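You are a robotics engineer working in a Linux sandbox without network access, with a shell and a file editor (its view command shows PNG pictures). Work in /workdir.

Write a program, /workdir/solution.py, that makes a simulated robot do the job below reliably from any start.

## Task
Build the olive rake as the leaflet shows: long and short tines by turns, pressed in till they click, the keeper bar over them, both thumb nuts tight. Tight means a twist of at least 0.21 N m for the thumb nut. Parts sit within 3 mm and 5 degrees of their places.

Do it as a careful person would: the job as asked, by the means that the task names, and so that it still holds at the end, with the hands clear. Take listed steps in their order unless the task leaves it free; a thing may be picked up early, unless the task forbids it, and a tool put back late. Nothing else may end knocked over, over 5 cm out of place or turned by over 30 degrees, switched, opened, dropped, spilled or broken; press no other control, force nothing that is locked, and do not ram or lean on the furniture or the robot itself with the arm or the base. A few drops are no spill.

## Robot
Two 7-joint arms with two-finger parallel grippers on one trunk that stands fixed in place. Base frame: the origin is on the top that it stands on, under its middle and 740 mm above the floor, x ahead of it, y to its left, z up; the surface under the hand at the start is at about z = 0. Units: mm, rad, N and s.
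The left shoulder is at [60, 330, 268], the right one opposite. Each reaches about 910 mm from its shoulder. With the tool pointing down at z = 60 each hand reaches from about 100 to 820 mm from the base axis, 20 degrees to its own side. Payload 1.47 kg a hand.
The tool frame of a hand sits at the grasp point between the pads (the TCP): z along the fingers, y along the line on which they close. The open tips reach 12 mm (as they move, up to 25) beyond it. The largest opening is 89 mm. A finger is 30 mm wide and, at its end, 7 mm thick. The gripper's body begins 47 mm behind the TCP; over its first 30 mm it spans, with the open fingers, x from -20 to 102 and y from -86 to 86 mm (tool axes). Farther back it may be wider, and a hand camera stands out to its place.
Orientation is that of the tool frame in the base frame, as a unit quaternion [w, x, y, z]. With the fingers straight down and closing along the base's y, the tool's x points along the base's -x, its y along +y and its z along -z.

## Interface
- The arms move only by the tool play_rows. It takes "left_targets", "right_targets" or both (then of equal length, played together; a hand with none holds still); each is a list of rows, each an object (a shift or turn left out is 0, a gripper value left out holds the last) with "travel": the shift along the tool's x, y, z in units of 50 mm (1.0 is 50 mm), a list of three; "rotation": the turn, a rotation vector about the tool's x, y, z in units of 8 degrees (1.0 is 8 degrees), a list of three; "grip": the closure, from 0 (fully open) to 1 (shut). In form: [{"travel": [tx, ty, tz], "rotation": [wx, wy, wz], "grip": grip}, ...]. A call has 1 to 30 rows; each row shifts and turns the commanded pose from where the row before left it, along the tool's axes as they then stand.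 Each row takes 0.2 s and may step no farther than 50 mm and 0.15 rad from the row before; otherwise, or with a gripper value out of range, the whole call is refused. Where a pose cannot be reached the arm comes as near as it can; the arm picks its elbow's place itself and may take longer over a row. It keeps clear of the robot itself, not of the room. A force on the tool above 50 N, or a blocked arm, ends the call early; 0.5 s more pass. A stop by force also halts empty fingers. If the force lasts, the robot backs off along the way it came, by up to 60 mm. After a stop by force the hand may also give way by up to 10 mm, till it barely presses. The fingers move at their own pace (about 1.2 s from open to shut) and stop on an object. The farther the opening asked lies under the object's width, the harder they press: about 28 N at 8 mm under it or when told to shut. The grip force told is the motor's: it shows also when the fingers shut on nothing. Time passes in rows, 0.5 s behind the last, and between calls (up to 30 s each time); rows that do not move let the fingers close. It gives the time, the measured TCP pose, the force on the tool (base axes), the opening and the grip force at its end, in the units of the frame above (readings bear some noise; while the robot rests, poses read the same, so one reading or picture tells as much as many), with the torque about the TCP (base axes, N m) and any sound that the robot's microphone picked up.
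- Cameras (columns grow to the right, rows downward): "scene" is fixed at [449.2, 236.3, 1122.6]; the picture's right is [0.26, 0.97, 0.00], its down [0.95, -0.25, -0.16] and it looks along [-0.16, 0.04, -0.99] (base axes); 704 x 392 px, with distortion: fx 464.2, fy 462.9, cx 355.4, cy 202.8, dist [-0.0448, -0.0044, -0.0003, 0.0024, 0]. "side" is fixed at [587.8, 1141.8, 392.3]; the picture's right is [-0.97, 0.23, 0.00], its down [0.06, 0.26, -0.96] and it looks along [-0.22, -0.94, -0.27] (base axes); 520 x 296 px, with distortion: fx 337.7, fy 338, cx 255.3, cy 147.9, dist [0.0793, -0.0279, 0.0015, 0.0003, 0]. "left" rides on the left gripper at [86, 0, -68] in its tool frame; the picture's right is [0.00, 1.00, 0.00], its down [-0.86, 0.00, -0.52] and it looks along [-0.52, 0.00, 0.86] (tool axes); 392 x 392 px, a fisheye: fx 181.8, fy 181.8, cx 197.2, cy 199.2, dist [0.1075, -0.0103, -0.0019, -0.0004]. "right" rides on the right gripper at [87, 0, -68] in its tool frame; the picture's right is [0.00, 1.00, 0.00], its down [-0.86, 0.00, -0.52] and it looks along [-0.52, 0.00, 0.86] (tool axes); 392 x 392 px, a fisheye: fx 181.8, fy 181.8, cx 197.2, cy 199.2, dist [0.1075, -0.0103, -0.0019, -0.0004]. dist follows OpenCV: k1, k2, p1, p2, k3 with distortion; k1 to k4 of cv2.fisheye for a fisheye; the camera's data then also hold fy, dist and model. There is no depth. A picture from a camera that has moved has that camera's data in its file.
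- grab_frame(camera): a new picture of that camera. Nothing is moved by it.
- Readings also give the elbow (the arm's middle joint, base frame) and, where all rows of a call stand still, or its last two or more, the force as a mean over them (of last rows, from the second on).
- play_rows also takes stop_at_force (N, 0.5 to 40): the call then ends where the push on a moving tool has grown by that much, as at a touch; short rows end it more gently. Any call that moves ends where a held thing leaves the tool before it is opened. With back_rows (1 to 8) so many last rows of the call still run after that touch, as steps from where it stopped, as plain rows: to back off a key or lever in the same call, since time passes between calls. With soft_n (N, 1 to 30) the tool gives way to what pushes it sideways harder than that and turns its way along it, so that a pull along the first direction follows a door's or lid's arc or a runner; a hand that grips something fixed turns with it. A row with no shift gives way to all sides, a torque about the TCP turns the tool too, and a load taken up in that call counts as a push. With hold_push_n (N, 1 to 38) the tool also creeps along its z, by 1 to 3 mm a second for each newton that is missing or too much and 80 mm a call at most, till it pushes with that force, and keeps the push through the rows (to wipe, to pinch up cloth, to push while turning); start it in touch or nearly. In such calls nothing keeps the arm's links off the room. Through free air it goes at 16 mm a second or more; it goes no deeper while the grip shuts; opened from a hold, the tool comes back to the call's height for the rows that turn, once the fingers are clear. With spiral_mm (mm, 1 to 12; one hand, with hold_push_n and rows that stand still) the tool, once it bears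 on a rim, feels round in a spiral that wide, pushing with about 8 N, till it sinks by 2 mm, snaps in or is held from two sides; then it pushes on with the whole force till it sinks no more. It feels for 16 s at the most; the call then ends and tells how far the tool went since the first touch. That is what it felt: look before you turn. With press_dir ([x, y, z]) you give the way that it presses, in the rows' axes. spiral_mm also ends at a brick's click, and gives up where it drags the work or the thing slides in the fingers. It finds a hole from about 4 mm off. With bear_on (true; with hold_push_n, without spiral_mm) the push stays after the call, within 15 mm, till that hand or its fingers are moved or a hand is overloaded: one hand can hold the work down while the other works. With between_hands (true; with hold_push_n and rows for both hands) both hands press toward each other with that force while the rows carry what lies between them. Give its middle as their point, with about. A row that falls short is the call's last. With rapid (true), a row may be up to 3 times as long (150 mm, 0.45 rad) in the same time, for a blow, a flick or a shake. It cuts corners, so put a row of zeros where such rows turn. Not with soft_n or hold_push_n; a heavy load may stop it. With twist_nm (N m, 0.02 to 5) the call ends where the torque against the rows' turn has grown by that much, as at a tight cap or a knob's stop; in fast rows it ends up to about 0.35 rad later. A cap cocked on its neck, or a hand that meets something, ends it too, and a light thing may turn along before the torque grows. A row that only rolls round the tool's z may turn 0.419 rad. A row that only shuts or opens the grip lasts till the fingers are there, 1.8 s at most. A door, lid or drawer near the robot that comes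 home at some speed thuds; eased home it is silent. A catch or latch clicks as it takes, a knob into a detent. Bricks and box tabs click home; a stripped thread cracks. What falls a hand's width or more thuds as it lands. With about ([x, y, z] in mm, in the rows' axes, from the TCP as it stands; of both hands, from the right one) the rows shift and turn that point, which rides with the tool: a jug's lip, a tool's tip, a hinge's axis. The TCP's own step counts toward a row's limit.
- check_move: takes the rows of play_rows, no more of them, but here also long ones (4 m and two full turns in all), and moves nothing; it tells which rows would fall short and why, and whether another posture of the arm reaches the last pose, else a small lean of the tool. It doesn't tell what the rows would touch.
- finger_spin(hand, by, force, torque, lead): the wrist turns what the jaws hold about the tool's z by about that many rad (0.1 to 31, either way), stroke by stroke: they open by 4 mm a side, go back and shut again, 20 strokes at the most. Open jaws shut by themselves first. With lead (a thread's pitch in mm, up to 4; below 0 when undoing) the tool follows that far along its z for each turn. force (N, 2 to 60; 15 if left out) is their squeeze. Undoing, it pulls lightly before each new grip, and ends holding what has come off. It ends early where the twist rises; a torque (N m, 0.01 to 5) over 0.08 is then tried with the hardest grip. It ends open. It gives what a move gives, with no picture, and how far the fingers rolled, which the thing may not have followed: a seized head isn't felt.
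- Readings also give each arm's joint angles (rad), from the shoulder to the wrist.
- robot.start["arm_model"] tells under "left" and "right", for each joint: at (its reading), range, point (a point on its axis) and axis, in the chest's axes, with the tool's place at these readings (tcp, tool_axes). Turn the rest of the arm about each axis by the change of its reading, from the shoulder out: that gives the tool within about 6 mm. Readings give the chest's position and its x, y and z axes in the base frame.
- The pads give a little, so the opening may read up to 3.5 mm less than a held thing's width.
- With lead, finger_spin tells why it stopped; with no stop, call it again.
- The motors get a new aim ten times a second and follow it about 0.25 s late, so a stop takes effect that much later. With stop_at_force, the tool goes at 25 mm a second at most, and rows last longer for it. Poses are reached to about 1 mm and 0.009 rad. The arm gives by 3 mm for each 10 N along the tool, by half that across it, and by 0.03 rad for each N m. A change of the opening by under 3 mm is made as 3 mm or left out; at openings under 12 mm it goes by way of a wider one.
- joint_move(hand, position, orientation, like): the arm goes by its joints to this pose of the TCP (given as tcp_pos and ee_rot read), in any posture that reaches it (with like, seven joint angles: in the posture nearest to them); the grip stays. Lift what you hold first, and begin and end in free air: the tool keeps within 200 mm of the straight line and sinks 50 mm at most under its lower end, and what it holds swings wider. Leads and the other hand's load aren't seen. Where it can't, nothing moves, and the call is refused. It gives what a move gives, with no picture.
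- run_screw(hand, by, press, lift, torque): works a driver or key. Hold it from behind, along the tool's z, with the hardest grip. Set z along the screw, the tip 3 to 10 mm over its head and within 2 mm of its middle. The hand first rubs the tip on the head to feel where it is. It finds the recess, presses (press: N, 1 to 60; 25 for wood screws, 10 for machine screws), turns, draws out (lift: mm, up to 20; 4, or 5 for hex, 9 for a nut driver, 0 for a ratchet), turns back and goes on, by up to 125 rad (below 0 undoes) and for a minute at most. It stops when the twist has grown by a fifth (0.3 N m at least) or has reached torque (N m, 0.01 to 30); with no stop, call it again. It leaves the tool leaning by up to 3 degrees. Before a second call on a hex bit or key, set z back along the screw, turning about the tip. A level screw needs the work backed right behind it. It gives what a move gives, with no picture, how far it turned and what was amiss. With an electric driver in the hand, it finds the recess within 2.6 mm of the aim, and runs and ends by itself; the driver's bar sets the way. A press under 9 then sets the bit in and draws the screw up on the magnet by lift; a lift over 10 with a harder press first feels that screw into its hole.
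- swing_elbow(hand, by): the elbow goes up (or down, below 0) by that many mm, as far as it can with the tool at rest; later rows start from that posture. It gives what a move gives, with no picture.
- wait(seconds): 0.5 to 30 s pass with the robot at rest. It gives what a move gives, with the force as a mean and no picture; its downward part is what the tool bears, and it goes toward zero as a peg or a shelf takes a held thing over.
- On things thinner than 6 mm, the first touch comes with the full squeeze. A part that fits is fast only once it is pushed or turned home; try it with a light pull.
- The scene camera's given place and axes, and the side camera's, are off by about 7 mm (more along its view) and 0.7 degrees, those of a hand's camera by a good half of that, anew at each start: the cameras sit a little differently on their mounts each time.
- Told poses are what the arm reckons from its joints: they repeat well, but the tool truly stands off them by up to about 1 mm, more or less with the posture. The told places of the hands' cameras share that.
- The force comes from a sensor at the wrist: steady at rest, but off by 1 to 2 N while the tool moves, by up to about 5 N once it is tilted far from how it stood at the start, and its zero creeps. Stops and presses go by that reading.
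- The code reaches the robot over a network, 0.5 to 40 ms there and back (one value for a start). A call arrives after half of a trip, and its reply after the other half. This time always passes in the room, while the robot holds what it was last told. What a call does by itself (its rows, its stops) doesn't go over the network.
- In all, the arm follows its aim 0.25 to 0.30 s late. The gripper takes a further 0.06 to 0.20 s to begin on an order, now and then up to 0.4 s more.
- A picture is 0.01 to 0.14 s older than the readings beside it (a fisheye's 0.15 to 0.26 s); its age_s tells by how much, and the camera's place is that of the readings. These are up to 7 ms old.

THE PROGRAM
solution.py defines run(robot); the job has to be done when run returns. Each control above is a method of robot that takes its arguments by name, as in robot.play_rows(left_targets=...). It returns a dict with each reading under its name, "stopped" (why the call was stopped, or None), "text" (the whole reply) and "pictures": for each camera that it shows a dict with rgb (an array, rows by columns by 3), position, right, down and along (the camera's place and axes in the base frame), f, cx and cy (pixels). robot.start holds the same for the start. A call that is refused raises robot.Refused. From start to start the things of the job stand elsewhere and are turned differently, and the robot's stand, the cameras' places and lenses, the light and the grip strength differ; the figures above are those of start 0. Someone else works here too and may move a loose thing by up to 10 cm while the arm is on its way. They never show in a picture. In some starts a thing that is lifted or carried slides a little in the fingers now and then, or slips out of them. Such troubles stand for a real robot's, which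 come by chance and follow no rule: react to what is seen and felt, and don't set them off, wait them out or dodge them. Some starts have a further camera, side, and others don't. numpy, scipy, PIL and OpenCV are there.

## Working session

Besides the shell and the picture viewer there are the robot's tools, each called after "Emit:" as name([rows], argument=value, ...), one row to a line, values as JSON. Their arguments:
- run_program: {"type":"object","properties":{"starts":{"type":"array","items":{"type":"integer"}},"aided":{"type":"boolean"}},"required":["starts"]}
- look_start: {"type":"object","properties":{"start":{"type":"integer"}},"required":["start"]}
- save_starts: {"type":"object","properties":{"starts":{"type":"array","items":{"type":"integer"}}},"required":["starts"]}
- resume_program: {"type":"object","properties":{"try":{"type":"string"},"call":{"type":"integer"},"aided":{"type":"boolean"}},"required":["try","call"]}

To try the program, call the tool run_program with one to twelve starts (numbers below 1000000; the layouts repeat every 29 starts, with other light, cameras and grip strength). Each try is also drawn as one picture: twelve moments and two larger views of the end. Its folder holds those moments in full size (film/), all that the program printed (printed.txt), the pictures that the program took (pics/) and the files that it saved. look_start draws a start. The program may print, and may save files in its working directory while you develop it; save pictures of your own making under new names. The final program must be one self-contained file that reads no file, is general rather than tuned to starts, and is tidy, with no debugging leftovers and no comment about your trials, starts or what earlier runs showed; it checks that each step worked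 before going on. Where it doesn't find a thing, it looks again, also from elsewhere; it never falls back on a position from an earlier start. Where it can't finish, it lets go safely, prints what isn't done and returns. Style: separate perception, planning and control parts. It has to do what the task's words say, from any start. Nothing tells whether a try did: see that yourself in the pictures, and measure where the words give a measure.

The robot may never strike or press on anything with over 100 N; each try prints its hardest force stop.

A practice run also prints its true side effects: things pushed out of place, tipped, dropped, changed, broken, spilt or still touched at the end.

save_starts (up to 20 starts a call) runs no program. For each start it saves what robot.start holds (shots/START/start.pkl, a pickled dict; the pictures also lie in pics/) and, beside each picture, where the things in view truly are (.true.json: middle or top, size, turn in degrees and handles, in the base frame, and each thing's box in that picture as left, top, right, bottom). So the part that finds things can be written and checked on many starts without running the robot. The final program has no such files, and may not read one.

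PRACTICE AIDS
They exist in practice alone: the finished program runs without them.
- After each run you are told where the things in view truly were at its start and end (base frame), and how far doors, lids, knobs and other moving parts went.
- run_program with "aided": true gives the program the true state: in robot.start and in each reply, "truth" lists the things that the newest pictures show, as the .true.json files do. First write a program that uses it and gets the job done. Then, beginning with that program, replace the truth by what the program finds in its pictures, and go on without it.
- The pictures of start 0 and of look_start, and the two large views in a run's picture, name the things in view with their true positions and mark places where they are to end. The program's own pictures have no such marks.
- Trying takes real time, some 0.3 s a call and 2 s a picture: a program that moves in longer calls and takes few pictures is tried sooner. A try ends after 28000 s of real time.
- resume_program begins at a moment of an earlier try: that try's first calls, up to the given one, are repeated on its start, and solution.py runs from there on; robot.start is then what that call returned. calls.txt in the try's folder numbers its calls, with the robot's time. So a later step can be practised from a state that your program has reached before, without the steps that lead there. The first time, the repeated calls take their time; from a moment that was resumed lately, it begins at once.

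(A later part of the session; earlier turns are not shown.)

```bash
cd /workdir && cat src/d_tine.py src/k_survey.py
```

```text
def part_likeness(view):
    """From 0 on wood and on all that is duller, to 1 on the colours of tines and nuts."""
    vivid = vividness(view.rgb)
    wood = view.typical(vivid, 75)
    red, green, blue = np.moveaxis(view.rgb.astype(np.float32), -1, 0)
    bright = max(1.25 * view.typical(green, 75), 190.0)
    yellow = cv2.GaussianBlur((green - blue) / (green + blue + 25.0), (0, 0), 0.6)
    glare = np.maximum(ramp(green, bright, bright + 20.0) * ramp(green - blue, 30.0, 60.0),
                       ramp(red, 200.0, 230.0) * ramp(yellow - view.typical(yellow, 75), 0.04, 0.16))
    return np.maximum(ramp(vivid, wood, wood + 0.45 * (1 - wood)), glare).astype(np.float32)


def tine_likeness(view):
    """Like part_likeness, without all that is broader than a tine."""
    disc = cv2.getStructuringElement(cv2.MORPH_ELLIPSE, (13, 13))
    return cv2.morphologyEx(part_likeness(view), cv2.MORPH_TOPHAT, disc)


def part_mask(view, around, half_x, half_y):
    """The view laid out on the table, and where it has a part's colour."""
    patch = Patch(view, around.raised(10.0), half_x, half_y, 2.0)
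    likeness = cv2.remap(part_likeness(view), patch.pixels, None, cv2.INTER_LINEAR) * patch.seen
    return patch, (likeness > 0.45).astype(np.uint8)


def find_spots(view, around, half_x, half_y):
    """Spots of a part's colour, as (place, length, breadth)."""
    patch, mask = part_mask(view, around, half_x, half_y)
    contours, _ = cv2.findContours(mask, cv2.RETR_EXTERNAL, cv2.CHAIN_APPROX_SIMPLE)
    boxes = [cv2.minAreaRect(contour) for contour in contours]
    return [(at_height(patch.point(round(row), round(col)), 0.0),
             patch.step * (max(size) + 1), patch.step * (min(size) + 1))
            for (col, row), size, _ in boxes]


def find_round_spots(view, around, half_x, half_y):
    """The places of spots as big as a nut, also of those that a tine lies against."""
    patch, mask = part_mask(view, around, half_x, half_y)
    score = patch.smooth(patch.ring_mean(mask, 5.0, 13.0) - patch.ring_mean(mask, 22.0, 28.0), 2.0)
    peaks = (score > 0.58) & (score == cv2.dilate(score, np.ones((25, 25))))
    return [at_height(patch.point(row, col), 0.0) for row, col in np.argwhere(peaks)]


class Hull:
    """The space that has a part's colour from whichever side it is seen."""

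    def __init__(self, views, images):
        self.views, self.images = views, images

    def filling(self, points):
        """From 0 in free air to 1 within a part, for rows of points."""
        values, seen = np.swapaxes([view.sample(image, points)
                                    for view, image in zip(self.views, self.images)], 0, 1)
        return (values * seen).sum(0) / np.maximum(seen.sum(0), 2.0) * (points[..., 2] > -2.0)

    def filled_points(self, place, reach, height, step):
        span = np.arange(-reach, reach, step)
        grid = place + np.stack(np.meshgrid(span, span, np.arange(step / 2, height, step)), -1)
        filling = self.filling(grid)
        return grid[filling > max(0.4, 0.75 * filling.max())]

    def best_line(self, place, length):
        """The middle and the direction of the fullest line of this length near the place."""
        points = self.filled_points(place, 170.0, 190.0, 3.0)
        if len(points) < 20:
            return None
        starts, ends = np.random.default_rng(0).choice(points, (2, 2000))
        axes = ends - starts + (norm(ends - starts) < 10.0)[:, None] * 20.0 * UP
        axes /= norm(axes)[:, None]
        along = np.linspace(-length, length, 81)
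        sums = np.cumsum(self.filling(starts[:, None] + along[:, None] * axes[:, None]) ** 2, 1)
        line, first = np.unravel_index(np.argmax(sums[:, 40:] - sums[:, :-40]), (len(axes), 41))
        return starts[line] + along[first + 20] * axes[line], axes[line]


class TineTemplate:
    """A tine's silhouette in one view, to be tried at places near a given one."""

    def __init__(self, view, image, kind, tine, upto=None):
        self.view, self.image = view, image
        sight = tine.to_base(UP * (upto or kind.length) / 2) - view.position
        slope = np.clip(np.tan(np.arccos(abs(sight @ tine.R[:, 2]) / norm(sight))), 0.3, 5.0)
        self.along = np.arange(-6.0 - 10.0 / slope, upto or kind.length + 10.0, 2.5)
        self.across = np.arange(-12.0, 12.1, 1.5)
        sections = np.arange(0.5, kind.length, 1.0)
        ahead = np.maximum(abs(self.along[:, None, None] - sections) - 0.5, 0.0) * slope
        inside = (kind.radius(sections) - np.hypot(ahead, self.across[:, None])).max(-1)
        self.shape = cv2.GaussianBlur(ramp(inside, -1.0, 1.0), (0, 0), 0.7).ravel()

    def match(self, feet, axes):
        """The correlation, from -1 to 1, for tines with these feet and axes (N x 3 each)."""
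        middles = feet[:, None] + self.along[:, None] * axes[:, None]
        side = np.cross(axes[:, None], middles - self.view.position)
        side /= norm(side)[..., None]
        points = middles[:, :, None] + self.across[:, None] * side[:, :, None]
        values, seen = self.view.sample(self.image, points.reshape(len(feet), -1, 3))
        share = seen.mean(1)
        a, b = ((x - (x * seen).mean(1, keepdims=True) / (share[:, None] + 1e-6)) * seen
                for x in (values, self.shape))
        correlation = (a * b).mean(1) / (np.sqrt((a * a).mean(1) * (b * b).mean(1)) + 2e-3)
        return correlation * ramp(share, 0.2, 0.6)


def frame_along(axis, point, along):
    """The frame with this z and a level y that has `point` so far along its z."""
    R = turn(UP * bearing(axis)) @ turn([0.0, np.arctan2(norm(axis[:2]), axis[2]), 0.0])
    return Pose.placing(UP * along, point, R)


def fit_fallen_tine(views, place, kind):
    """The frame (z from foot to tip) of a tine that lies, leans or stands near the place, or None."""
    hull, half = Hull(views, [tine_likeness(view) for view in views]), kind.length / 2
    line = hull.best_line(place, kind.length)
    best = (0.55, None)
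    for sense in (1.0, -1.0) if line else ():
        rough = frame_along(sense * line[1], line[0], half)
        templates = [TineTemplate(view, image, kind, rough) for view, image in zip(views, hull.images)]

        def feet_and_axes(trials):
            axes = turn(trials[:, 3:] @ rough.R.T[:2]) @ rough.R[:, 2]
            return rough.to_base(UP * half + trials[:, :3]) - half * axes, axes

        offsets, fit = climb(lambda trials: np.mean([template.match(*feet_and_axes(trials))
                                                     for template in templates], 0),
                             [4.0, 4.0, 14.0, 0.06, 0.06], rounds=7, count=300)
        if fit > best[0]:
            (foot,), (axis,) = feet_and_axes(offsets[None])
            best = (fit, settled(frame_along(axis, foot, 0.0), kind))
    return best[1]


def settled(tine, kind):
    """The frame of a tine that lies flat on its collar and tip, if this one nearly does."""
    collar = SHANK + COLLAR / 2
    slope = (3.0 - COLLAR_RADIUS) / (kind.length - 3.0 - collar)
    height = COLLAR_RADIUS + slope * (kind.length / 2 - collar)
    middle = at_height(tine.to_base(UP * kind.length / 2), height)
    flat = frame_along(heading(bearing(tine.R[:, 2])) + UP * slope, middle, kind.length / 2)
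    above = (tine.to_base(kind.outline) - flat.to_base(kind.outline))[:, 2]
    return flat if above.max() < 4.0 else tine.raised(max(0.0, -tine.to_base(kind.outline)[:, 2].min()))


def fit_held_tine(view, pose, held, kind):
    """The frame, in tool axes, of a hanging tine that may have swung about the pads; and the fit."""
    pads = vec(held.p[0], 0.0, 12.0)
    swings = turn(np.outer(np.radians(np.arange(-25.0, 25.0, 0.1)), [0, 1, 0]))
    feet, axes = pads + swings @ (held.p - pads), swings @ held.R
    template = TineTemplate(view, vividness(view.rgb), kind, pose.carrying(held), 60.0)
    fits = template.match(pose.to_base(feet), axes[:, :, 2] @ pose.R.T)
    best = np.argmax(fits)
    return Pose(feet[best], axes[best]), fits[best]


class NutPicture:
    """A nut near a place as one view shows it, to be compared with nuts that lie in various ways."""

    def __init__(self, view, likeness, place):
        self.frame = frame_along(view.position - place, place, 0.0)
        patch = Patch(view, self.frame, 30.0, 30.0, 1.0)
        brass = cv2.remap(likeness, patch.pixels, None, cv2.INTER_LINEAR)
        places = np.stack(np.meshgrid(patch.xs, patch.ys), -1)
        middle = np.zeros(2)
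        for _ in range(3):
            inside = (brass > 0.5) & (norm(places - middle) < 21.0) & patch.seen
            middle = np.average(places, (0, 1), inside + 1e-9)
        self.clear = inside.sum() > 250 and patch.seen[norm(places - middle) < 18.0].mean() > 0.9
        self.middle = self.frame.to_base([*middle, 0.0])
        level = np.log(patch.rgb[..., 1] + 15.0)
        dark = ramp(patch.ring_mean(level, 5.0, 7.0) - level, 0.15, 0.7) * (norm(places - middle) < 13.0)
        self.brass, self.dark, self.places = brass[patch.seen], dark[patch.seen], places[patch.seen] - middle

    def match(self, axes):
        """How well the outline and the bore of nuts with these axes match, up to about 1."""
        (x, y), axes = self.places.T, axes @ self.frame.R
        lean, facing = norm(axes[:, :2])[:, None] + 1e-6, abs(axes[:, 2:]) + 0.02
        along = (x * axes[:, :1] + y * axes[:, 1:2]) / lean + lean * (NUT_MIDDLE[2] - 0.5)
        across = (y * axes[:, :1] - x * axes[:, 1:2]) / lean
        shape = 0.0
        for radius, low, high in [(HUB_RADIUS, 0.0, HUB_HEIGHT), (NUT_RADIUS, HUB_HEIGHT, NUT_HEIGHT)]:
            beyond = abs(along - lean * (low + high) / 2) - lean * (high - low) / 2
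            rim = facing * np.sqrt(np.maximum(radius ** 2 - across ** 2, 0.0))
            shape = np.maximum(shape, ramp(np.minimum(rim - beyond, radius - abs(across)), -1.0, 1.0))
        mouth = lean * NUT_HEIGHT * (axes[:, 2:] > 0.0)
        bore = ramp(NUT_BORE - np.hypot((along - mouth) / facing, across), -1.0, 1.0)
        return 0.85 * correlation(shape, self.brass) + 0.15 * correlation(bore, self.dark)


def correlation(templates, values):
    templates, values = templates - templates.mean(1, keepdims=True), values - values.mean()
    return templates @ values / (norm(templates) * norm(values) + 1.0)


def fit_fallen_nut(views, place, tilts):
    """The frame (z from hub to face) of a nut that lies near the place at one of the tilts, or None."""
    images = [part_likeness(view) for view in views]
    points = Hull(views, images).filled_points(place, 40.0, 50.0, 2.0)
    if len(points) < 200:
        return None
    pictures = [NutPicture(view, image, np.median(points, 0)) for view, image in zip(views, images)]
    pictures = [picture for picture in pictures if picture.clear]
    if len(pictures) < 2:
        return None
    across = np.vstack([picture.frame.R.T[:2] for picture in pictures])
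    middles = np.repeat([picture.middle for picture in pictures], 2, 0)
    middle = np.linalg.lstsq(across, (across * middles).sum(1), rcond=None)[0]
    axes = np.array([np.sin(tilt) * heading(yaw) + np.cos(tilt) * UP
                     for tilt in np.radians(tilts) for yaw in np.radians(np.arange(0, 360, 8))])
    fits = np.mean([picture.match(axes) for picture in pictures], 0)
    nut = frame_along(axes[np.argmax(fits)], middle, NUT_MIDDLE[2])
    lowest = nut.to_base(NUT_OUTLINE)[:, 2].min()
    floor = min((0.0, PLATE_Z, RACK_Z), key=lambda floor: abs(floor + 2.0 - lowest))
    return nut.raised(floor - lowest) if fits.max() > 0.65 else None
class Step:
    """A step of the job. attempt() does it or raises Trouble, and may then be called again."""
    name, attempts = "", 8

    def __init__(self, bench):
        self.bench = bench
        self.near = None        # about where its part was left

    def attempt(self):
        raise NotImplementedError

    def carry_out(self):
        self.bench.tried_holds.clear()
        for _ in range(self.attempts):
            try:
                self.attempt()
                return True
            except self.bench.mishaps as mishap:
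                print(f"{self.name}: {mishap}")
                self.near = self.bench.free_hand()
        return False


class Survey(Step):
    """Finds the head, the racks and the leaflet, and learns how the worker's camera sits."""
    name, attempts = "finding the head and the racks", 2

    def attempt(self):
        bench = self.bench
        self.locate_head()
        self.calibrate(bench.worker)
        bench.fixed.update(surroundings(bench.head))
        racks = dict(self.find_rack(side) for side in (-1, 1))
        if len(racks) < 2:
            raise Trouble("the racks can't be told apart")
        bench.racks = racks
        del bench.fixed["racks"]
        for kind, feet in racks.items():
            (u0, n, _), (u1, _, _) = bench.head.to_local([feet[0], feet[-1]])
            bench.fixed[f"{kind.name} rack"] = Box(bench.head, (min(u0, u1) - 30, max(u0, u1) + 30),
                                                   (n - 22, n + 22), (0, RACK_Z))
            for foot in feet:
                bench.note_tine(foot, kind)

    def overviews(self):
        """Sets of pictures of the whole table, from new places each time."""
        bench, pictures = self.bench, self.bench.robot.start["pictures"]
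        if bench.head is None:
            yield [arm.view(pictures[arm.hand]) for arm in bench.arms] + [View(pictures["scene"])]
        for roll in (1.5, 0.0, -1.5):
            arms = [arm for arm in bench.arms if not arm.stowed]
            for arm in arms:
                side = np.sign(arm.kinematics.shoulder[1])
                bench.reach(arm, [arm.kinematics.join(at_height(arm.pose.p, 420.0), np.zeros(3), side * roll)])
            yield [arm.look() for arm in arms] + [bench.look_from_afar()]

    def locate_head(self):
        bench = self.bench
        head = next(filter(None, map(find_head, self.overviews())), None)
        if head is None:
            raise Trouble("the rake head is not to be seen")
        bench.head = head
        bench.worker, bench.helper = sorted(bench.arms, key=lambda arm: head.to_local(arm.kinematics.shoulder)[1])
        bench.fixed.update({**surroundings(head), **leaflet_room(head, bench.leaflet_fronts)})
        bench.fixed["racks"] = Box(head, (-450, 450), (-40, 20), (0, 170))

    def calibrate(self, arm):
        """Looks at the sockets from several sides, to learn the head's place and the camera's."""
        bench, sightings = self.bench, []
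        bench.use(arm)
        arm.open(TINE_OPENING)
        for turned, u, z in [(90, 0, 390), (180, -150, 285), (90, -110, 285), (90, 110, 285), (0, 150, 285),
                             (0, 0, 370), (45, 60, 300), (135, -60, 300), (90, 60, 320), (90, -60, 320)]:
            R = pointing_down(bench.head.yaw + np.radians(turned))
            if not bench.reach(arm, [Pose.placing(CAMERA, bench.head.to_base([u, 0, z]), R)]):
                continue
            view = arm.look()
            if not sightings:
                bench.head = find_head([view]) or bench.head
            found = find_sockets(view, bench.head, 4.0 if sightings else 16.0)
            if len(found) >= (5 if sightings else 10):
                sightings.append((view.picture, found))
                bench.head, arm.mount, misfit = fit_head_and_mount(sightings, bench.head)
                if len(sightings) > 2:
                    bench.note_leaflet(arm.view(view.picture))
                if len(sightings) >= 6 and misfit < 0.8:
                    return
        raise Trouble("the head's sockets can't be measured")

    def find_rack(self, side):
        """Looks at a rack from behind, so that the bare table is the tines' background."""
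        head = self.bench.head
        for distance, off in [(260, 0.0), (300, 0.5), (300, -0.5), (380, 0.0)]:
            yaws = head.yaw + np.pi / 2 + off + vec(0.0, 0.3, -0.3, 0.6, -0.6)
            view = self.bench.look_at(head.to_base([side * 315, -10, 60]), distance, yaws=yaws, slant=0.35)
            rack = view and find_rack(view, head, side)
            if rack:
                return rack
        raise Trouble("a rack of tines is not to be seen")
```

```bash
cd /workdir && cat src/l_tines.py src/m_bar.py src/n_nuts.py src/r_run.py
```

```text
class SetTine(Step):
    """Takes one tine from its rack and presses it into its socket. The farthest socket comes first."""

    def __init__(self, bench, kind, number):
        super().__init__(bench)
        self.kind, self.number = kind, number
        self.name = f"{kind.name} tine {number + 1}"
        self.seat = None        # the place of its foot in its socket
        self.slot = None        # the same in the rack where it last stood
        self.stands = []        # the places at which it may stand now
        self.clicked = False

    def attempt(self):
        bench, kind = self.bench, self.kind
        if self.seat is None:
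            self.slot = bench.racks[kind][self.number]
            sockets = sorted(kind.sockets, reverse=bench.head.to_local(self.slot)[0] < 0)
            self.seat = bench.head.to_base([sockets[self.number], 0.0, SOCKET_Z - SHANK])
            self.stands = [self.slot]
        if not self.clicked:
            if not self.stands:
                self.stand_up(self.take_fallen())
            self.set_from(self.stands[0])
        bench.note_tine(self.seat, kind)

    # ---- the usual way -----------------------------------------------------------------

    def set_from(self, foot):
        arm = self.bench.worker
        held = self.grasp(foot)
        arm.heard = ""
        try:
            if foot is not self.seat:
                self.slot = foot
                arm.shift(UP * (SHANK + 15.0), 8.0)
                self.carry(held)
                self.insert(held)
            self.press_home()
        except Lost:
            self.stands = [hole for hole in (foot, self.seat) if norm((arm.pose.p - hole)[:2]) < 50.0]
            raise
        finally:
            self.clicked = "snap" in arm.heard

    def grasp(self, foot):
        """Grips the tine that stands in a hole by its tip, and gives its frame in tool axes."""
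        bench, arm, kind = self.bench, self.bench.worker, self.kind
        toward_head = bench.head.yaw + (np.pi if bench.head.to_local(foot)[0] > 0 else 0.0)
        hold = Pose(foot + UP * kind.grip, pointing_down(toward_head))
        bench.use(arm)
        arm.open(TINE_OPENING)
        if not bench.travel(arm, Pose(foot + UP * (LONG.length + 38.0), hold.R), hold):
            raise Trouble("there is no way to it")
        blocked = arm.feel_down(arm.aim.p[2] - hold.p[2], 6.0)
        self.stands.pop(0)
        bench.forget_tine(foot)
        if not blocked:
            arm.centre(UP * kind.grip, foot, 0.8)
        if blocked or not 3.0 < arm.shut() < 10.0:
            arm.open(TINE_OPENING)
            raise Trouble("it does not stand in its hole")
        held = Pose(arm.pose.to_local(foot) * vec(1, 0, 1), turn([np.pi, 0.0, 0.0]))
        arm.hold(arm.pose.carrying(held).to_base(kind.outline), hold.R[:, 0])
        return held

    def carry(self, held):
        """Brings the tine over its socket, after a look at how it hangs."""
        bench, arm, kind = self.bench, self.bench.worker, self.kind
        foot = at_height(self.seat, max(SOCKET_Z + 24.0, TINE_TOP + 37.0 - kind.grip))
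        over = Pose.placing(held.p, foot, arm.aim.R)
        bench.carry([over.shifted(-45.0 * bench.head.R[:, 1])])
        seen, fit = fit_held_tine(arm.look(), arm.pose, held, kind)
        if fit > 0.6 and seen.gap(held)[0] > 9.0:
            self.stand_up(seen)
            raise Trouble("it swung in the fingers")
        arm.move(over, 22.0)
        arm.shift(UP * (SOCKET_Z + 24.0 - foot[2]), 22.0)

    def insert(self, held):
        bench, arm = self.bench, self.bench.worker
        try:
            arm.feel_in(held.p, self.seat + UP * SHANK, SHANK, taps=7)
        except Lost:
            raise
        except Trouble:
            bench.draw_back(arm)
            seen, fit = fit_held_tine(arm.look(), arm.pose, held, self.kind)
            self.stand_up(seen if fit > 0.6 else held)
            raise

    def press_home(self):
        arm = self.bench.worker
        self.stands = [self.seat]
        clicked = arm.push_till_click(30.0)
        arm.open(TINE_OPENING)
        clear = Pose(at_height(self.seat, TINE_TOP + 42.0), arm.aim.R)
        arm.move(clear, 30.0)
        if not clicked:
            clicked = self.press_on_top()
            arm.move(clear, 30.0)
        if not clicked:
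            raise Trouble("it does not click")

    def press_on_top(self):
        """Presses the tine home with the shut fingertips, which can push harder than they can hold."""
        arm = self.bench.worker
        arm.shut()
        top = self.seat[2] + self.kind.length + tip_reach(0.0)
        return arm.feel_down(arm.aim.p[2] - top + 5.0, 4.0) and arm.push_till_click(44.0)

    # ---- a tine that has fallen --------------------------------------------------------

    def find_fallen(self):
        tine = self.bench.search(self.near, (48.0, np.inf), 300.0, 0.55,
                                 lambda views, place: fit_fallen_tine(views, place, self.kind))
        if tine is None:
            self.stands = [self.slot, self.seat]
            raise Trouble("it is not to be seen")
        return tine

    def ways_to_stand(self, held):
        """The holes and poses, the roomiest first, in which the worker could stand a tine held so."""
        bench = self.bench
        ways = standing_poses(held, bench.vacant_slots() + [self.seat])
        mover = bench.mover(bench.worker, TINE_OPENING, loaded=False)
        gaps = np.min([mover.clearance([backed_off(pose, back).raised(up) for _, pose in ways])
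                       for back, up in [(0.0, 0.0), (0.0, 40.0), (HOVER, 0.0)]], 0)
        costs = [np.dot(bench.worker.pose.gap(pose), (0.02, 10.0)) + 25 * (foot is self.seat) - min(gap, 20.0)
                 for (foot, pose), gap in zip(ways, gaps)]
        return [ways[i] for i in np.argsort(costs) if gaps[i] > 6.0]

    def take_fallen(self):
        """Takes the tine so that it can be stood up, after moving it into the open if need be."""
        bench, kind = self.bench, self.kind
        near_tip = kind.length - 20.0
        for _ in range(3):
            tine, best, others = self.find_fallen(), [], []
            for slant, end in itertools.product((10, 20, 33, 50, 70, 90), (0.0, np.pi)):
                holds = tine_holds(tine, near_tip, slant, end)
                if holds and self.ways_to_stand(tine_in_tool(near_tip, slant, end)):
                    best += [(cost + 5 * (slant < 20), bench.worker, pose) for cost, pose in holds]
            for grip in itertools.product(np.linspace(48.0, near_tip, 4), (-25, 0, 25, 50), (0.0, np.pi)):
                others += [(50 + cost + 30 * (arm is bench.helper), arm, pose)
                           for cost, pose in tine_holds(tine, *grip) for arm in bench.arms]
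            rod = Rod(tine.p, tine.to_base(UP * kind.length), 4.5)
            spots = tine.to_base(kind.outline[3::2]) + UP * 4.0
            arm, hold = bench.get_at(best + others, TINE_OPENING, rod, spots, least_gap=0.5)
            across = np.cross(np.cross(tine.R[:, 2], -hold.R[:, 2] + 0.01 * hold.R[:, 0]), tine.R[:, 2])
            held = bench.pick(arm, hold, tine, kind.outline, across, (3.0, 15.0), beyond=2.0)
            if any(hold is pose for _, _, pose in best):
                return squared(held)
            self.near = bench.set_aside(arm)
        raise Trouble("it can't be taken by its tip")

    def stand_up(self, held):
        """Stands the held tine in a vacant hole, from where it can be taken the usual way."""
        bench, arm = self.bench, self.bench.worker
        for foot, pose in self.ways_to_stand(held)[:10]:
            if bench.travel(arm, pose.raised(SHANK + 22.0), pose):
                arm.feel_in(held.p, foot + UP * SHANK, SHANK, taps=35)
                self.stands = [foot]
                arm.open(TINE_OPENING)
                bench.note_tine(foot, self.kind)
                arm.move(backed_off(arm.aim, HOVER), 15.0)
                return
        raise Trouble("there is no way to stand it up")


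class SetBar(Step):
    """Takes the keeper bar by one end and lowers it over the tines and the studs."""
    name = "keeper bar"

    def __init__(self, bench):
        super().__init__(bench)
        self.left_on_rake = False

    def attempt(self):
        bench, arm = self.bench, self.bench.worker
        bench.fixed["tines"] = Box(bench.head, (-114, 114), (-4.5, 4.5), (SOCKET_Z, TINE_TOP))
        if not (self.left_on_rake and self.press_down()):
            held = self.take()
            try:
                down = self.lower(held)
            except Lost:
                self.left_on_rake = abs(bench.head.to_local(arm.pose.p)[1]) < 40.0
                raise
            self.left_on_rake = True
            if not (down or self.press_down()):
                raise Trouble("it does not go down")
        bench.fixed["set bar"] = Box(bench.head.raised(BAR_SEAT), *BAR_EXTENT)

    def find(self):
        bench = self.bench
        for _ in bench.table_views(self.near):
            rough = bench.loose_bar
            close = rough and bench.look_closely(rough.p, (330, 400))
            if close:
                bench.note_loose_things(close, rough, 300, 200)
                bar, fit = fit_bar(close, find_bar(close, rough, 40, 40)[0], [15, 8, 0, 0, 0, 0.05])
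                bench.loose_bar = None
                if fit > 0.45:
                    return bar
        raise Trouble("it is not to be seen")

    def take(self):
        """Takes the bar by one end, after moving it into the open if need be."""
        bench = self.bench
        for _ in range(4):
            bar = self.find()
            ends = [(cost, bench.worker, pose) for cost, pose in bar_holds(bar, [150.0], (-15, -22, -28))]
            others = [(40 + cost + 15 * (arm is bench.helper), arm, pose) for arm in bench.arms for cost, pose
                      in bar_holds(bar, [0.0, 50.0, -50.0, 100.0, -100.0, 145.0, -145.0], (0, -14, 14, -27, 30))]
            spots = bar.to_base([[u, 0.0, BAR_HEIGHT] for u in (0, -75, 75, -150, 150)])
            arm, hold = bench.get_at(ends + others, BAR_OPENING, Box(bar, *BAR_EXTENT), spots)
            seen, fit = fit_bar(arm.look(), bar, [12, 8, 0, 0, 0, 0.04])
            self.near = bar.p
            if fit < 0.45:
                continue
            outline = box_points(*BAR_EXTENT, 34.0)
            held = bench.pick(arm, seen.carrying(hold.within(bar)), seen, outline, UP, (27.0, 36.0))
            if any(hold is pose for _, _, pose in ends):
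                return held
            self.near = bench.set_aside(arm)
        raise Trouble("it can't be taken by an end")

    def lower(self, held):
        """Threads the bar on and lets go of it. Tells whether it was felt to reach its seat."""
        bench, arm, head = self.bench, self.bench.worker, self.bench.head
        tips = at_height(head.p, TINE_TOP)
        bench.carry([Pose.level(tips + UP * 35.0, head.yaw + end).carrier(held) for end in (0.0, np.pi)])
        arm.feel_down(25.0, 4.0, 5.0)
        arm.feel_in(held.p, tips, TINE_TOP - BAR_SEAT, taps=13, step=5.0)

        def still_to_go():
            return arm.pose.to_base(held.p)[2] - BAR_SEAT
        for _ in range(3):
            if still_to_go() > 3.0:
                arm.feel_down(still_to_go() + 5.0, 6.0, 5.0)
        down = abs(still_to_go()) <= 3.0
        arm.open(BAR_WIDTH + 14.0)
        outward = head.R[:, 0] * np.sign(head.to_local(arm.aim.p)[0])
        arm.shift(10.0 * outward + UP * 30.0, 15.0)
        arm.move(Pose(at_height(arm.aim.p, TRANSIT_Z), arm.aim.R))
        return down

    def press_down(self):
        """Presses on the bar's ends by turns, and tells whether both are felt at the seat's height."""
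        bench, arm, seated = self.bench, self.bench.worker, 0
        self.left_on_rake = False
        bench.use(arm)
        arm.shut()
        for side in (1, -1) * 4:
            place = bench.head.to_base([side * (BAR_LENGTH / 2 + 6.0), 0.0, TRANSIT_Z])
            above = Pose(place, pointing_down(bench.head.yaw + (side < 0) * np.pi))
            if not bench.travel(arm, above):
                raise Trouble("there is no way to its end")
            arm.feel_down(TRANSIT_Z - tip_reach(0.0) - BAR_SEAT - 4.0, 5.0)
            proud = fingertip_height(arm.pose, 0.0) - BAR_SEAT - BAR_HEIGHT
            arm.move(above)
            seated = seated + 1 if abs(proud) < 4.0 else 0
            if seated == 2 or proud <= -4.0:
                break
        self.left_on_rake = proud > -4.0
        return seated == 2


class SetNut(Step):
    """Sets a thumb nut on a stud and turns it tight, in quarter turns that clear the tines."""
    STROKE, HEIGHT, AIM = np.pi / 2, 175.0, 1.55 * NUT_TIGHT

    def __init__(self, bench, number):
        super().__init__(bench)
        self.name, self.u = f"thumb nut {number + 1}", STUDS[number]
        self.top = None         # the frame of the stud's top, with x away from the tines
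        self.left_on_stud = False
        self.strokes = 0

    def attempt(self):
        head = self.bench.head
        self.top = Pose.level(head.to_base([self.u, 0, STUD_TOP]), head.yaw + (self.u < 0) * np.pi)
        try:
            if self.left_on_stud:
                self.come_back()
            else:
                self.start(self.take())
        except Trouble:
            self.bench.nuts_lie_upright = False
            raise
        try:
            self.tighten()
        finally:
            self.leave()
        middle = at_height(self.top.p, BAR_SEAT + BAR_HEIGHT + 2.0)
        self.bench.fixed[f"set {self.name}"] = Rod(middle, middle + UP, NUT_RADIUS + 2.0)

    def find_upright(self):
        bench = self.bench
        for _ in bench.table_views(self.near):
            places = sorted(bench.loose_nuts, key=lambda place: norm(place - self.top.p))[:3]
            for place in bench.put_aside[-1:] + places:
                view = bench.look_closely(place, (220, 290, 380))
                face = view and fit_nut(view, Pose.level(at_height(place, NUT_HEIGHT), 0.0), 30.0)
                if face is not None:
                    bench.note_loose_things(view, Pose.level(place, 0.0), 150, 150)
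                    return Pose.level(at_height(face, 0.0), 0.0)
                bench.forget_place(place)
        return None

    def find_fallen(self):
        def fit(views, place):
            leaning = not self.bench.on_free_table(place, NUT_RADIUS + 5.0)
            return fit_fallen_nut(views, place, np.arange(0, 181, 30 if leaning else 90))
        return self.bench.search(self.near, (20.0, 60.0), 200.0, 0.8, fit)

    def take(self):
        """Takes a nut from straight above, after moving it into the open or turning it if need be."""
        bench = self.bench
        for _ in range(6):
            nut = self.find_upright() if bench.nuts_lie_upright else self.find_fallen()
            if nut is None:
                raise Trouble("it is not to be seen")
            self.near, axis = nut.p, nut.R[:, 2]
            bench.forget_place(nut.p)
            options = [(cost + 120 * (arm is bench.helper), arm, pose) for arm in bench.arms
                       for cost, pose in nut_holds(nut, arm.kinematics.shoulder, self.top)]
            top = at_height(nut.to_base(NUT_MIDDLE), nut.to_base(NUT_OUTLINE)[:, 2].max())
            arm, hold = bench.get_at(options, NUT_OPENING, Drum(at_height(top, 0.0), NUT_RADIUS, top[2]), top[None])
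            shift = np.zeros(3)
            if abs(axis[2]) > 0.99:
                seen = fit_nut(arm.look(), Pose.level(top, 0.0), 12.0)
                if seen is None:
                    continue
                shift = seen - top
            hold, nut = hold.shifted(shift), nut.shifted(shift)
            square = min(axis[2], -hold.R[2, 2]) > 0.999 and norm((hold.p - nut.p)[:2]) < 2.0
            seen_well = bench.nuts_lie_upright or bench.on_free_table(nut.p, 35.0)
            if arm is bench.worker and square and seen_well:
                return bench.pick(arm, hold, nut, NUT_OUTLINE, axis, (25.0, 34.0), lift=15.0)
            bench.pick(arm, hold, nut, NUT_OUTLINE, axis, (12.0, 34.0))
            self.near = bench.set_aside(arm)
        raise Trouble("it can't be taken from above")

    def start(self, held):
        """Sets the held nut on the stud's plain end."""
        bench, arm = self.bench, self.bench.worker
        try:
            bench.carry([Pose.placing(held.p, self.top.p + UP * 25.0, pointing_down(self.top.yaw))])
            bottom = fit_held_nut(arm.look(), arm.pose.carrying(held))
            arm.spiral_in(arm.pose.to_local(bottom), self.top.p, NUT_LEAD_IN)
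            self.left_on_stud, self.strokes = True, 0
            arm.play(arm.roll_rows(self.STROKE / 2, 4, 1.0))
        except Lost:
            self.left_on_stud = norm(at_height(arm.pose.p - self.top.p, 0.0)) < 15.0
            raise

    def come_back(self):
        """Brings the open fingers round a nut that was left on the stud."""
        bench, arm = self.bench, self.bench.worker
        bench.use(arm)
        arm.open(NUT_OPENING)
        above = Pose(at_height(self.top.p, self.HEIGHT + 40.0), pointing_down(self.top.yaw))
        if not bench.travel(arm, above):
            raise Trouble("there is no way to its stud")
        if arm.feel_down(40.0, 5.0):
            self.left_on_stud = False
            raise Trouble("something lies beside its stud")

    def regrip(self):
        """Opens, turns back, and shuts on the nut again. Gives the twist read with the fingers free."""
        arm = self.bench.worker
        goal = Pose(at_height(self.top.p, self.HEIGHT), pointing_down(self.top.yaw + self.STROKE / 2))
        arm.load = None
        arm.play([grip_row(39.0)] + arm.roll_rows(-wrap(goal.yaw - arm.aim.yaw), 4))
        if norm(arm.pose.p - arm.aim.p) > 1.5:
            arm.aim = Pose(arm.pose.p, arm.aim.R)
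        idle, rows = arm.reading("moment")[2], arm.rows([goal])
        arm.aim = goal
        arm.play(rows + [grip_row(0.0)])
        if not 25.0 < arm.width < 34.0:
            self.left_on_stud = False
            raise Trouble("it is not on its stud")
        return idle

    def stroke(self, rows):
        """Turns the nut on in so many rows, and bit by bit once it resists. Gives the hardest twist."""
        arm, idle, twist = self.bench.worker, self.regrip(), 0.0
        self.strokes += 1
        if rows:
            arm.play(arm.roll_rows(self.STROKE, rows, 0.4), twist_nm=0.12)
            twist = arm.reading("moment")[2] - idle
        while twist < self.AIM and wrap(arm.aim.yaw - self.top.yaw) > 0.02 - self.STROKE / 2:
            arm.play(arm.roll_rows(0.08, 1))
            twist = max(twist, arm.reading("moment")[2] - idle)
        return twist

    def tighten(self):
        """Turns the nut down till two strokes in a row have met more than the twist asked for."""
        free_strokes = (STUD_TOP - NUT_LEAD_IN - BAR_SEAT - BAR_HEIGHT) / NUT_LEAD * 4
        twists = [0.0, 0.0]
        while min(twists[-2:]) < 1.2 * NUT_TIGHT:
            if self.strokes > 2 * free_strokes:
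                raise Trouble("it does not get tight")
            rows = 0 if twists[-1] > 0.1 else 5 if self.strokes < 0.75 * free_strokes else 12
            twists.append(self.stroke(rows))
        if self.strokes < 0.6 * free_strokes:
            raise Trouble("it binds before it is down on the bar")

    def leave(self):
        arm = self.bench.worker
        arm.open(NUT_OPENING)
        arm.move(Pose(arm.aim.p, pointing_down(self.top.yaw)))
        arm.move(Pose(at_height(arm.aim.p, TRANSIT_Z), arm.aim.R))


def run(robot):
    bench = Bench(robot)
    stages = [[Survey(bench)],
              [SetTine(bench, LONG, number) for number in range(len(LONG.sockets))],
              [SetTine(bench, SHORT, number) for number in range(len(SHORT.sockets))],
              [SetBar(bench)],
              [SetNut(bench, number) for number in range(len(STUDS))]]
    for stage in stages:
        # A step that fails gets a second turn after the others, when there is more room.
        for step in 2 * stage:
            if step in stage and step.carry_out():
                stage.remove(step)
        if stage:
            break
    if bench.busy is not None:
        with contextlib.suppress(*bench.mishaps):
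            bench.park(bench.busy)
    undone = [step.name for stage in stages for step in stage]
    print("Not done: " + ", ".join(undone) if undone else "The rake is built.")
```

```bash
cd /workdir && cat src/z_dev.py x_real.py x_drag.py lg.py lvs.sh ed.py; ls; ls tries | tail -20
```

```text
# ---- development wrapper (not part of the program)
DROPS = {}          # part -> (chance on a first lift, chance on later lifts, latest time)
EXPERIMENT = None
#OPTIONS
_run = run
def run(robot):
    import pickle, traceback, time, sys, builtins
    log = []; notes = []; jobs = []; plan = {}
    rng = np.random.default_rng(int(abs(robot.start["pictures"]["scene"]["position"][0]) * 1000) + 1)
    def callers():
        f = sys._getframe(2); names = []; step = None
        while f is not None and len(names) < 16:
            names.append(f.f_code.co_name)
            if isinstance(f.f_locals.get('self'), Step): step = f.f_locals['self']
            f = f.f_back
        return names, step
    def slip(kw):
        "opens the fingers in mid-carry, to practise the recovery"
        hand = [h for h in HANDS if h + '_targets' in kw][0]; arm = jobs[0].arms[HANDS.index(hand)]
        rows = kw[hand + '_targets']
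        if arm.load is None or plan.get('at') is None: return None
        k = int(max(0, plan['at']) / 0.2); plan['at'] -= 0.2 * len(rows) + 0.5
        if k >= len(rows) or len(kw) > 1 or any('grip' in r for r in rows): return None
        plan['at'] = None; k = min(k, 27)
        rows = [dict(r) for r in rows[:k + 3]]; rows[k].update(grip_row(arm.width + 9))
        robot.play_rows(**{hand + '_targets': rows})
        r = robot.play_rows(**{hand + '_targets': [grip_row(0.0)]})
        r['stopped'] = 'injected: the held thing left the tool'
        return r
    class W:
        start = robot.start
        Refused = robot.Refused
        def __getattr__(s, k):
            def call(**kw):
                r = (slip(kw) if k == 'play_rows' else None) or getattr(robot, k)(**kw)
                e = {a: b for a, b in r.items() if a not in ('pictures', 'text') and (a != 'truth' or k == 'grab_frame')}
                e['call'] = k; e['kw'] = {a: (len(b) if a.endswith('targets') else b) for a, b in kw.items()}
                if k in ('check_move', 'swing_elbow') or r.get('stopped') or 'heard' in r.get('text', '') or 'spiral_mm' in kw: e['text'] = r['text']
                if k == 'grab_frame': e['pictures'] = r['pictures']
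                e['stack'], step = callers(); e['step'] = step and step.name
                log.append(e)
                st = r.get('stopped') or ''
                if st and 'changed' not in st and 'torque grew' not in st and 'left the' not in st and 'it sank' not in st: say('  STOP', st[:90])
                return r
            return call
    G = globals(); said = []
    def say(*a):
        if sys.exc_info()[0] and not issubclass(sys.exc_info()[0], Trouble): a = a + (traceback.format_exc()[-500:],)
        text = ' '.join(map(str, a)); notes.append((len(log), 'print', text))
        if text not in said[-1:] and len(said) < 40: builtins.print(len(log), text)
        said.append(text)
    G['print'] = say
    def watch(name):
        f = G[name]
        def g(*a, **k):
            r = f(*a, **k)
            plain = (r.p, r.R) if isinstance(r, Pose) else (r[0].p, r[0].R, r[1]) if isinstance(r, tuple) and isinstance(r[0], Pose) else r
            notes.append((len(log), name, plain, [v.usable for v in a[0]] if isinstance(a[0], list) else None, a[1] if isinstance(a[0], list) else None)); return r
        G[name] = g
        return f
    kept = {n: watch(n) for n in ('fit_held_tine', 'fit_bar', 'fit_nut', 'fit_fallen_tine', 'fit_fallen_nut')}
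    init, hold, lifted = Bench.__init__, Arm.hold, set()
    def keep(self, rb): jobs.append(self); init(self, rb)
    def hold_and_plan(self, *a):
        hold(self, *a); step = callers()[1]; plan['at'] = None
        for part, (first, later, latest) in DROPS.items():
            if step and part in step.name:
                if rng.random() < (later if step.name in lifted else first): plan['at'] = rng.uniform(0.3, latest)
                lifted.add(step.name)
    Bench.__init__ = keep; Arm.hold = hold_and_plan
    t = time.time()
    try: (EXPERIMENT or _run)(W())
    except Exception: builtins.print(traceback.format_exc()[-900:])
    Bench.__init__ = init; Arm.hold = hold; G.update(kept); del G['print']
    j = jobs[0]
    pickle.dump(dict(log=log, notes=notes, start=robot.start, head=None if j.head is None else (j.head.p, j.head.yaw), mount={a.hand: a.mount for a in j.arms}, fronts=j.leaflet_fronts), open('log.pkl', 'wb'))
    builtins.print('real %.0f s, cpu %.0f s' % (time.time() - t, time.process_time()))
DROPS = {'tine': (0.2, 0.2, 7.5), 'bar': (0.3, 0.2, 7.5), 'nut': (0.7, 0.25, 7.5)}
DROPS = {'tine': (0.25, 0.1, 7.5), 'bar': (0.2, 0.1, 7.5), 'nut': (0.6, 0.2, 7.5)}
_get_at, _ways_out = Bench.get_at, ways_out
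def _into_corner(self, options, width, part, spots, least_gap=3.0):
    global ways_out
    if self.tried_holds: return _get_at(self, options, width, part, spots, least_gap)
    def inward(points, things):
        gap = lambda s: np.min([t.distance(at_height(points.mean(0), 8.0) + s) for t in things])
        return sorted((70 * heading(a) for a in np.arange(16) * np.pi / 8), key=gap)
    ways_out = inward
    try: self.drag_out(part, spots)
    finally: ways_out = _ways_out
    raise Trouble("(dragged in)")
Bench.get_at = _into_corner
import pickle,glob,numpy as np,core as C,cv2
np.set_printoptions(precision=2,suppress=True,linewidth=170)
def L(name):
    d=pickle.load(open(sorted(glob.glob(f'/workdir/runs/*{name}/log.pkl'))[-1],'rb'));return d
def job_at(d,i):
    "a Job with the readings as they stood after call i"
    class R: start=dict(d['start']);Refused=Exception
    j=C.Bench(R)
    for e in d['log'][:i]: j.arms[0].readings.update({k:v for k,v in e.items() if k.startswith(('left','right'))})
    for a in j.arms: a.aim=a.pose;a.mount=d['mount'][a.hand]
    j.head=C.Pose.level(*d['head']);j.worker,j.helper=sorted(j.arms,key=lambda a:j.head.to_local(a.kinematics.shoulder)[1])
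    j.fixed.update(C.surroundings(j.head));return j
python lv.py $1 $2 $3 $4 | cut -c1-110 | awk '{k=$2} k!=p||/>|S$|S /{print} {p=k}'
def sub(f,a,b,n=1):
    s=open('/workdir/src/'+f).read();assert s.count(a)>=1,(f,a);assert n==0 or s.count(a)==n,(f,a,s.count(a));open('/workdir/src/'+f,'w').write(s.replace(a,b))
__pycache__
build.sh
core.py
dev.py
ed.py
keep
lg.py
lv.py
lvs.sh
m1.py
m2.py
m3.py
m4.py
mock.py
mock2.py
mock3.py
mock4.py
mock5.py
mock6.py
mont.py
pics
pv.py
runs
shots
show.py
solution.py
src
start0
t1.py
t10.py
t11.py
t12.py
t13.py
t14.py
t14b.py
t14c.py
t15.py
t16.py
t17.py
t18.py
t19.py
t2.py
t20.py
t21.py
t22.py
t23.py
t24.py
t25.py
t26.py
t27.py
t28.py
t29.py
t3.py
t30.py
t31.py
t32.py
t33.py
t34.py
t35.py
t36.py
t37.py
t38.py
t4.py
t5.py
t6.py
t7.py
t8.py
t9.py
v
x_drag.py
x_drop.py
x_grip.py
x_late.py
x_nuts.py
x_real.py
x_tines.pyls: cannot access 'tries': No such file or directory
```

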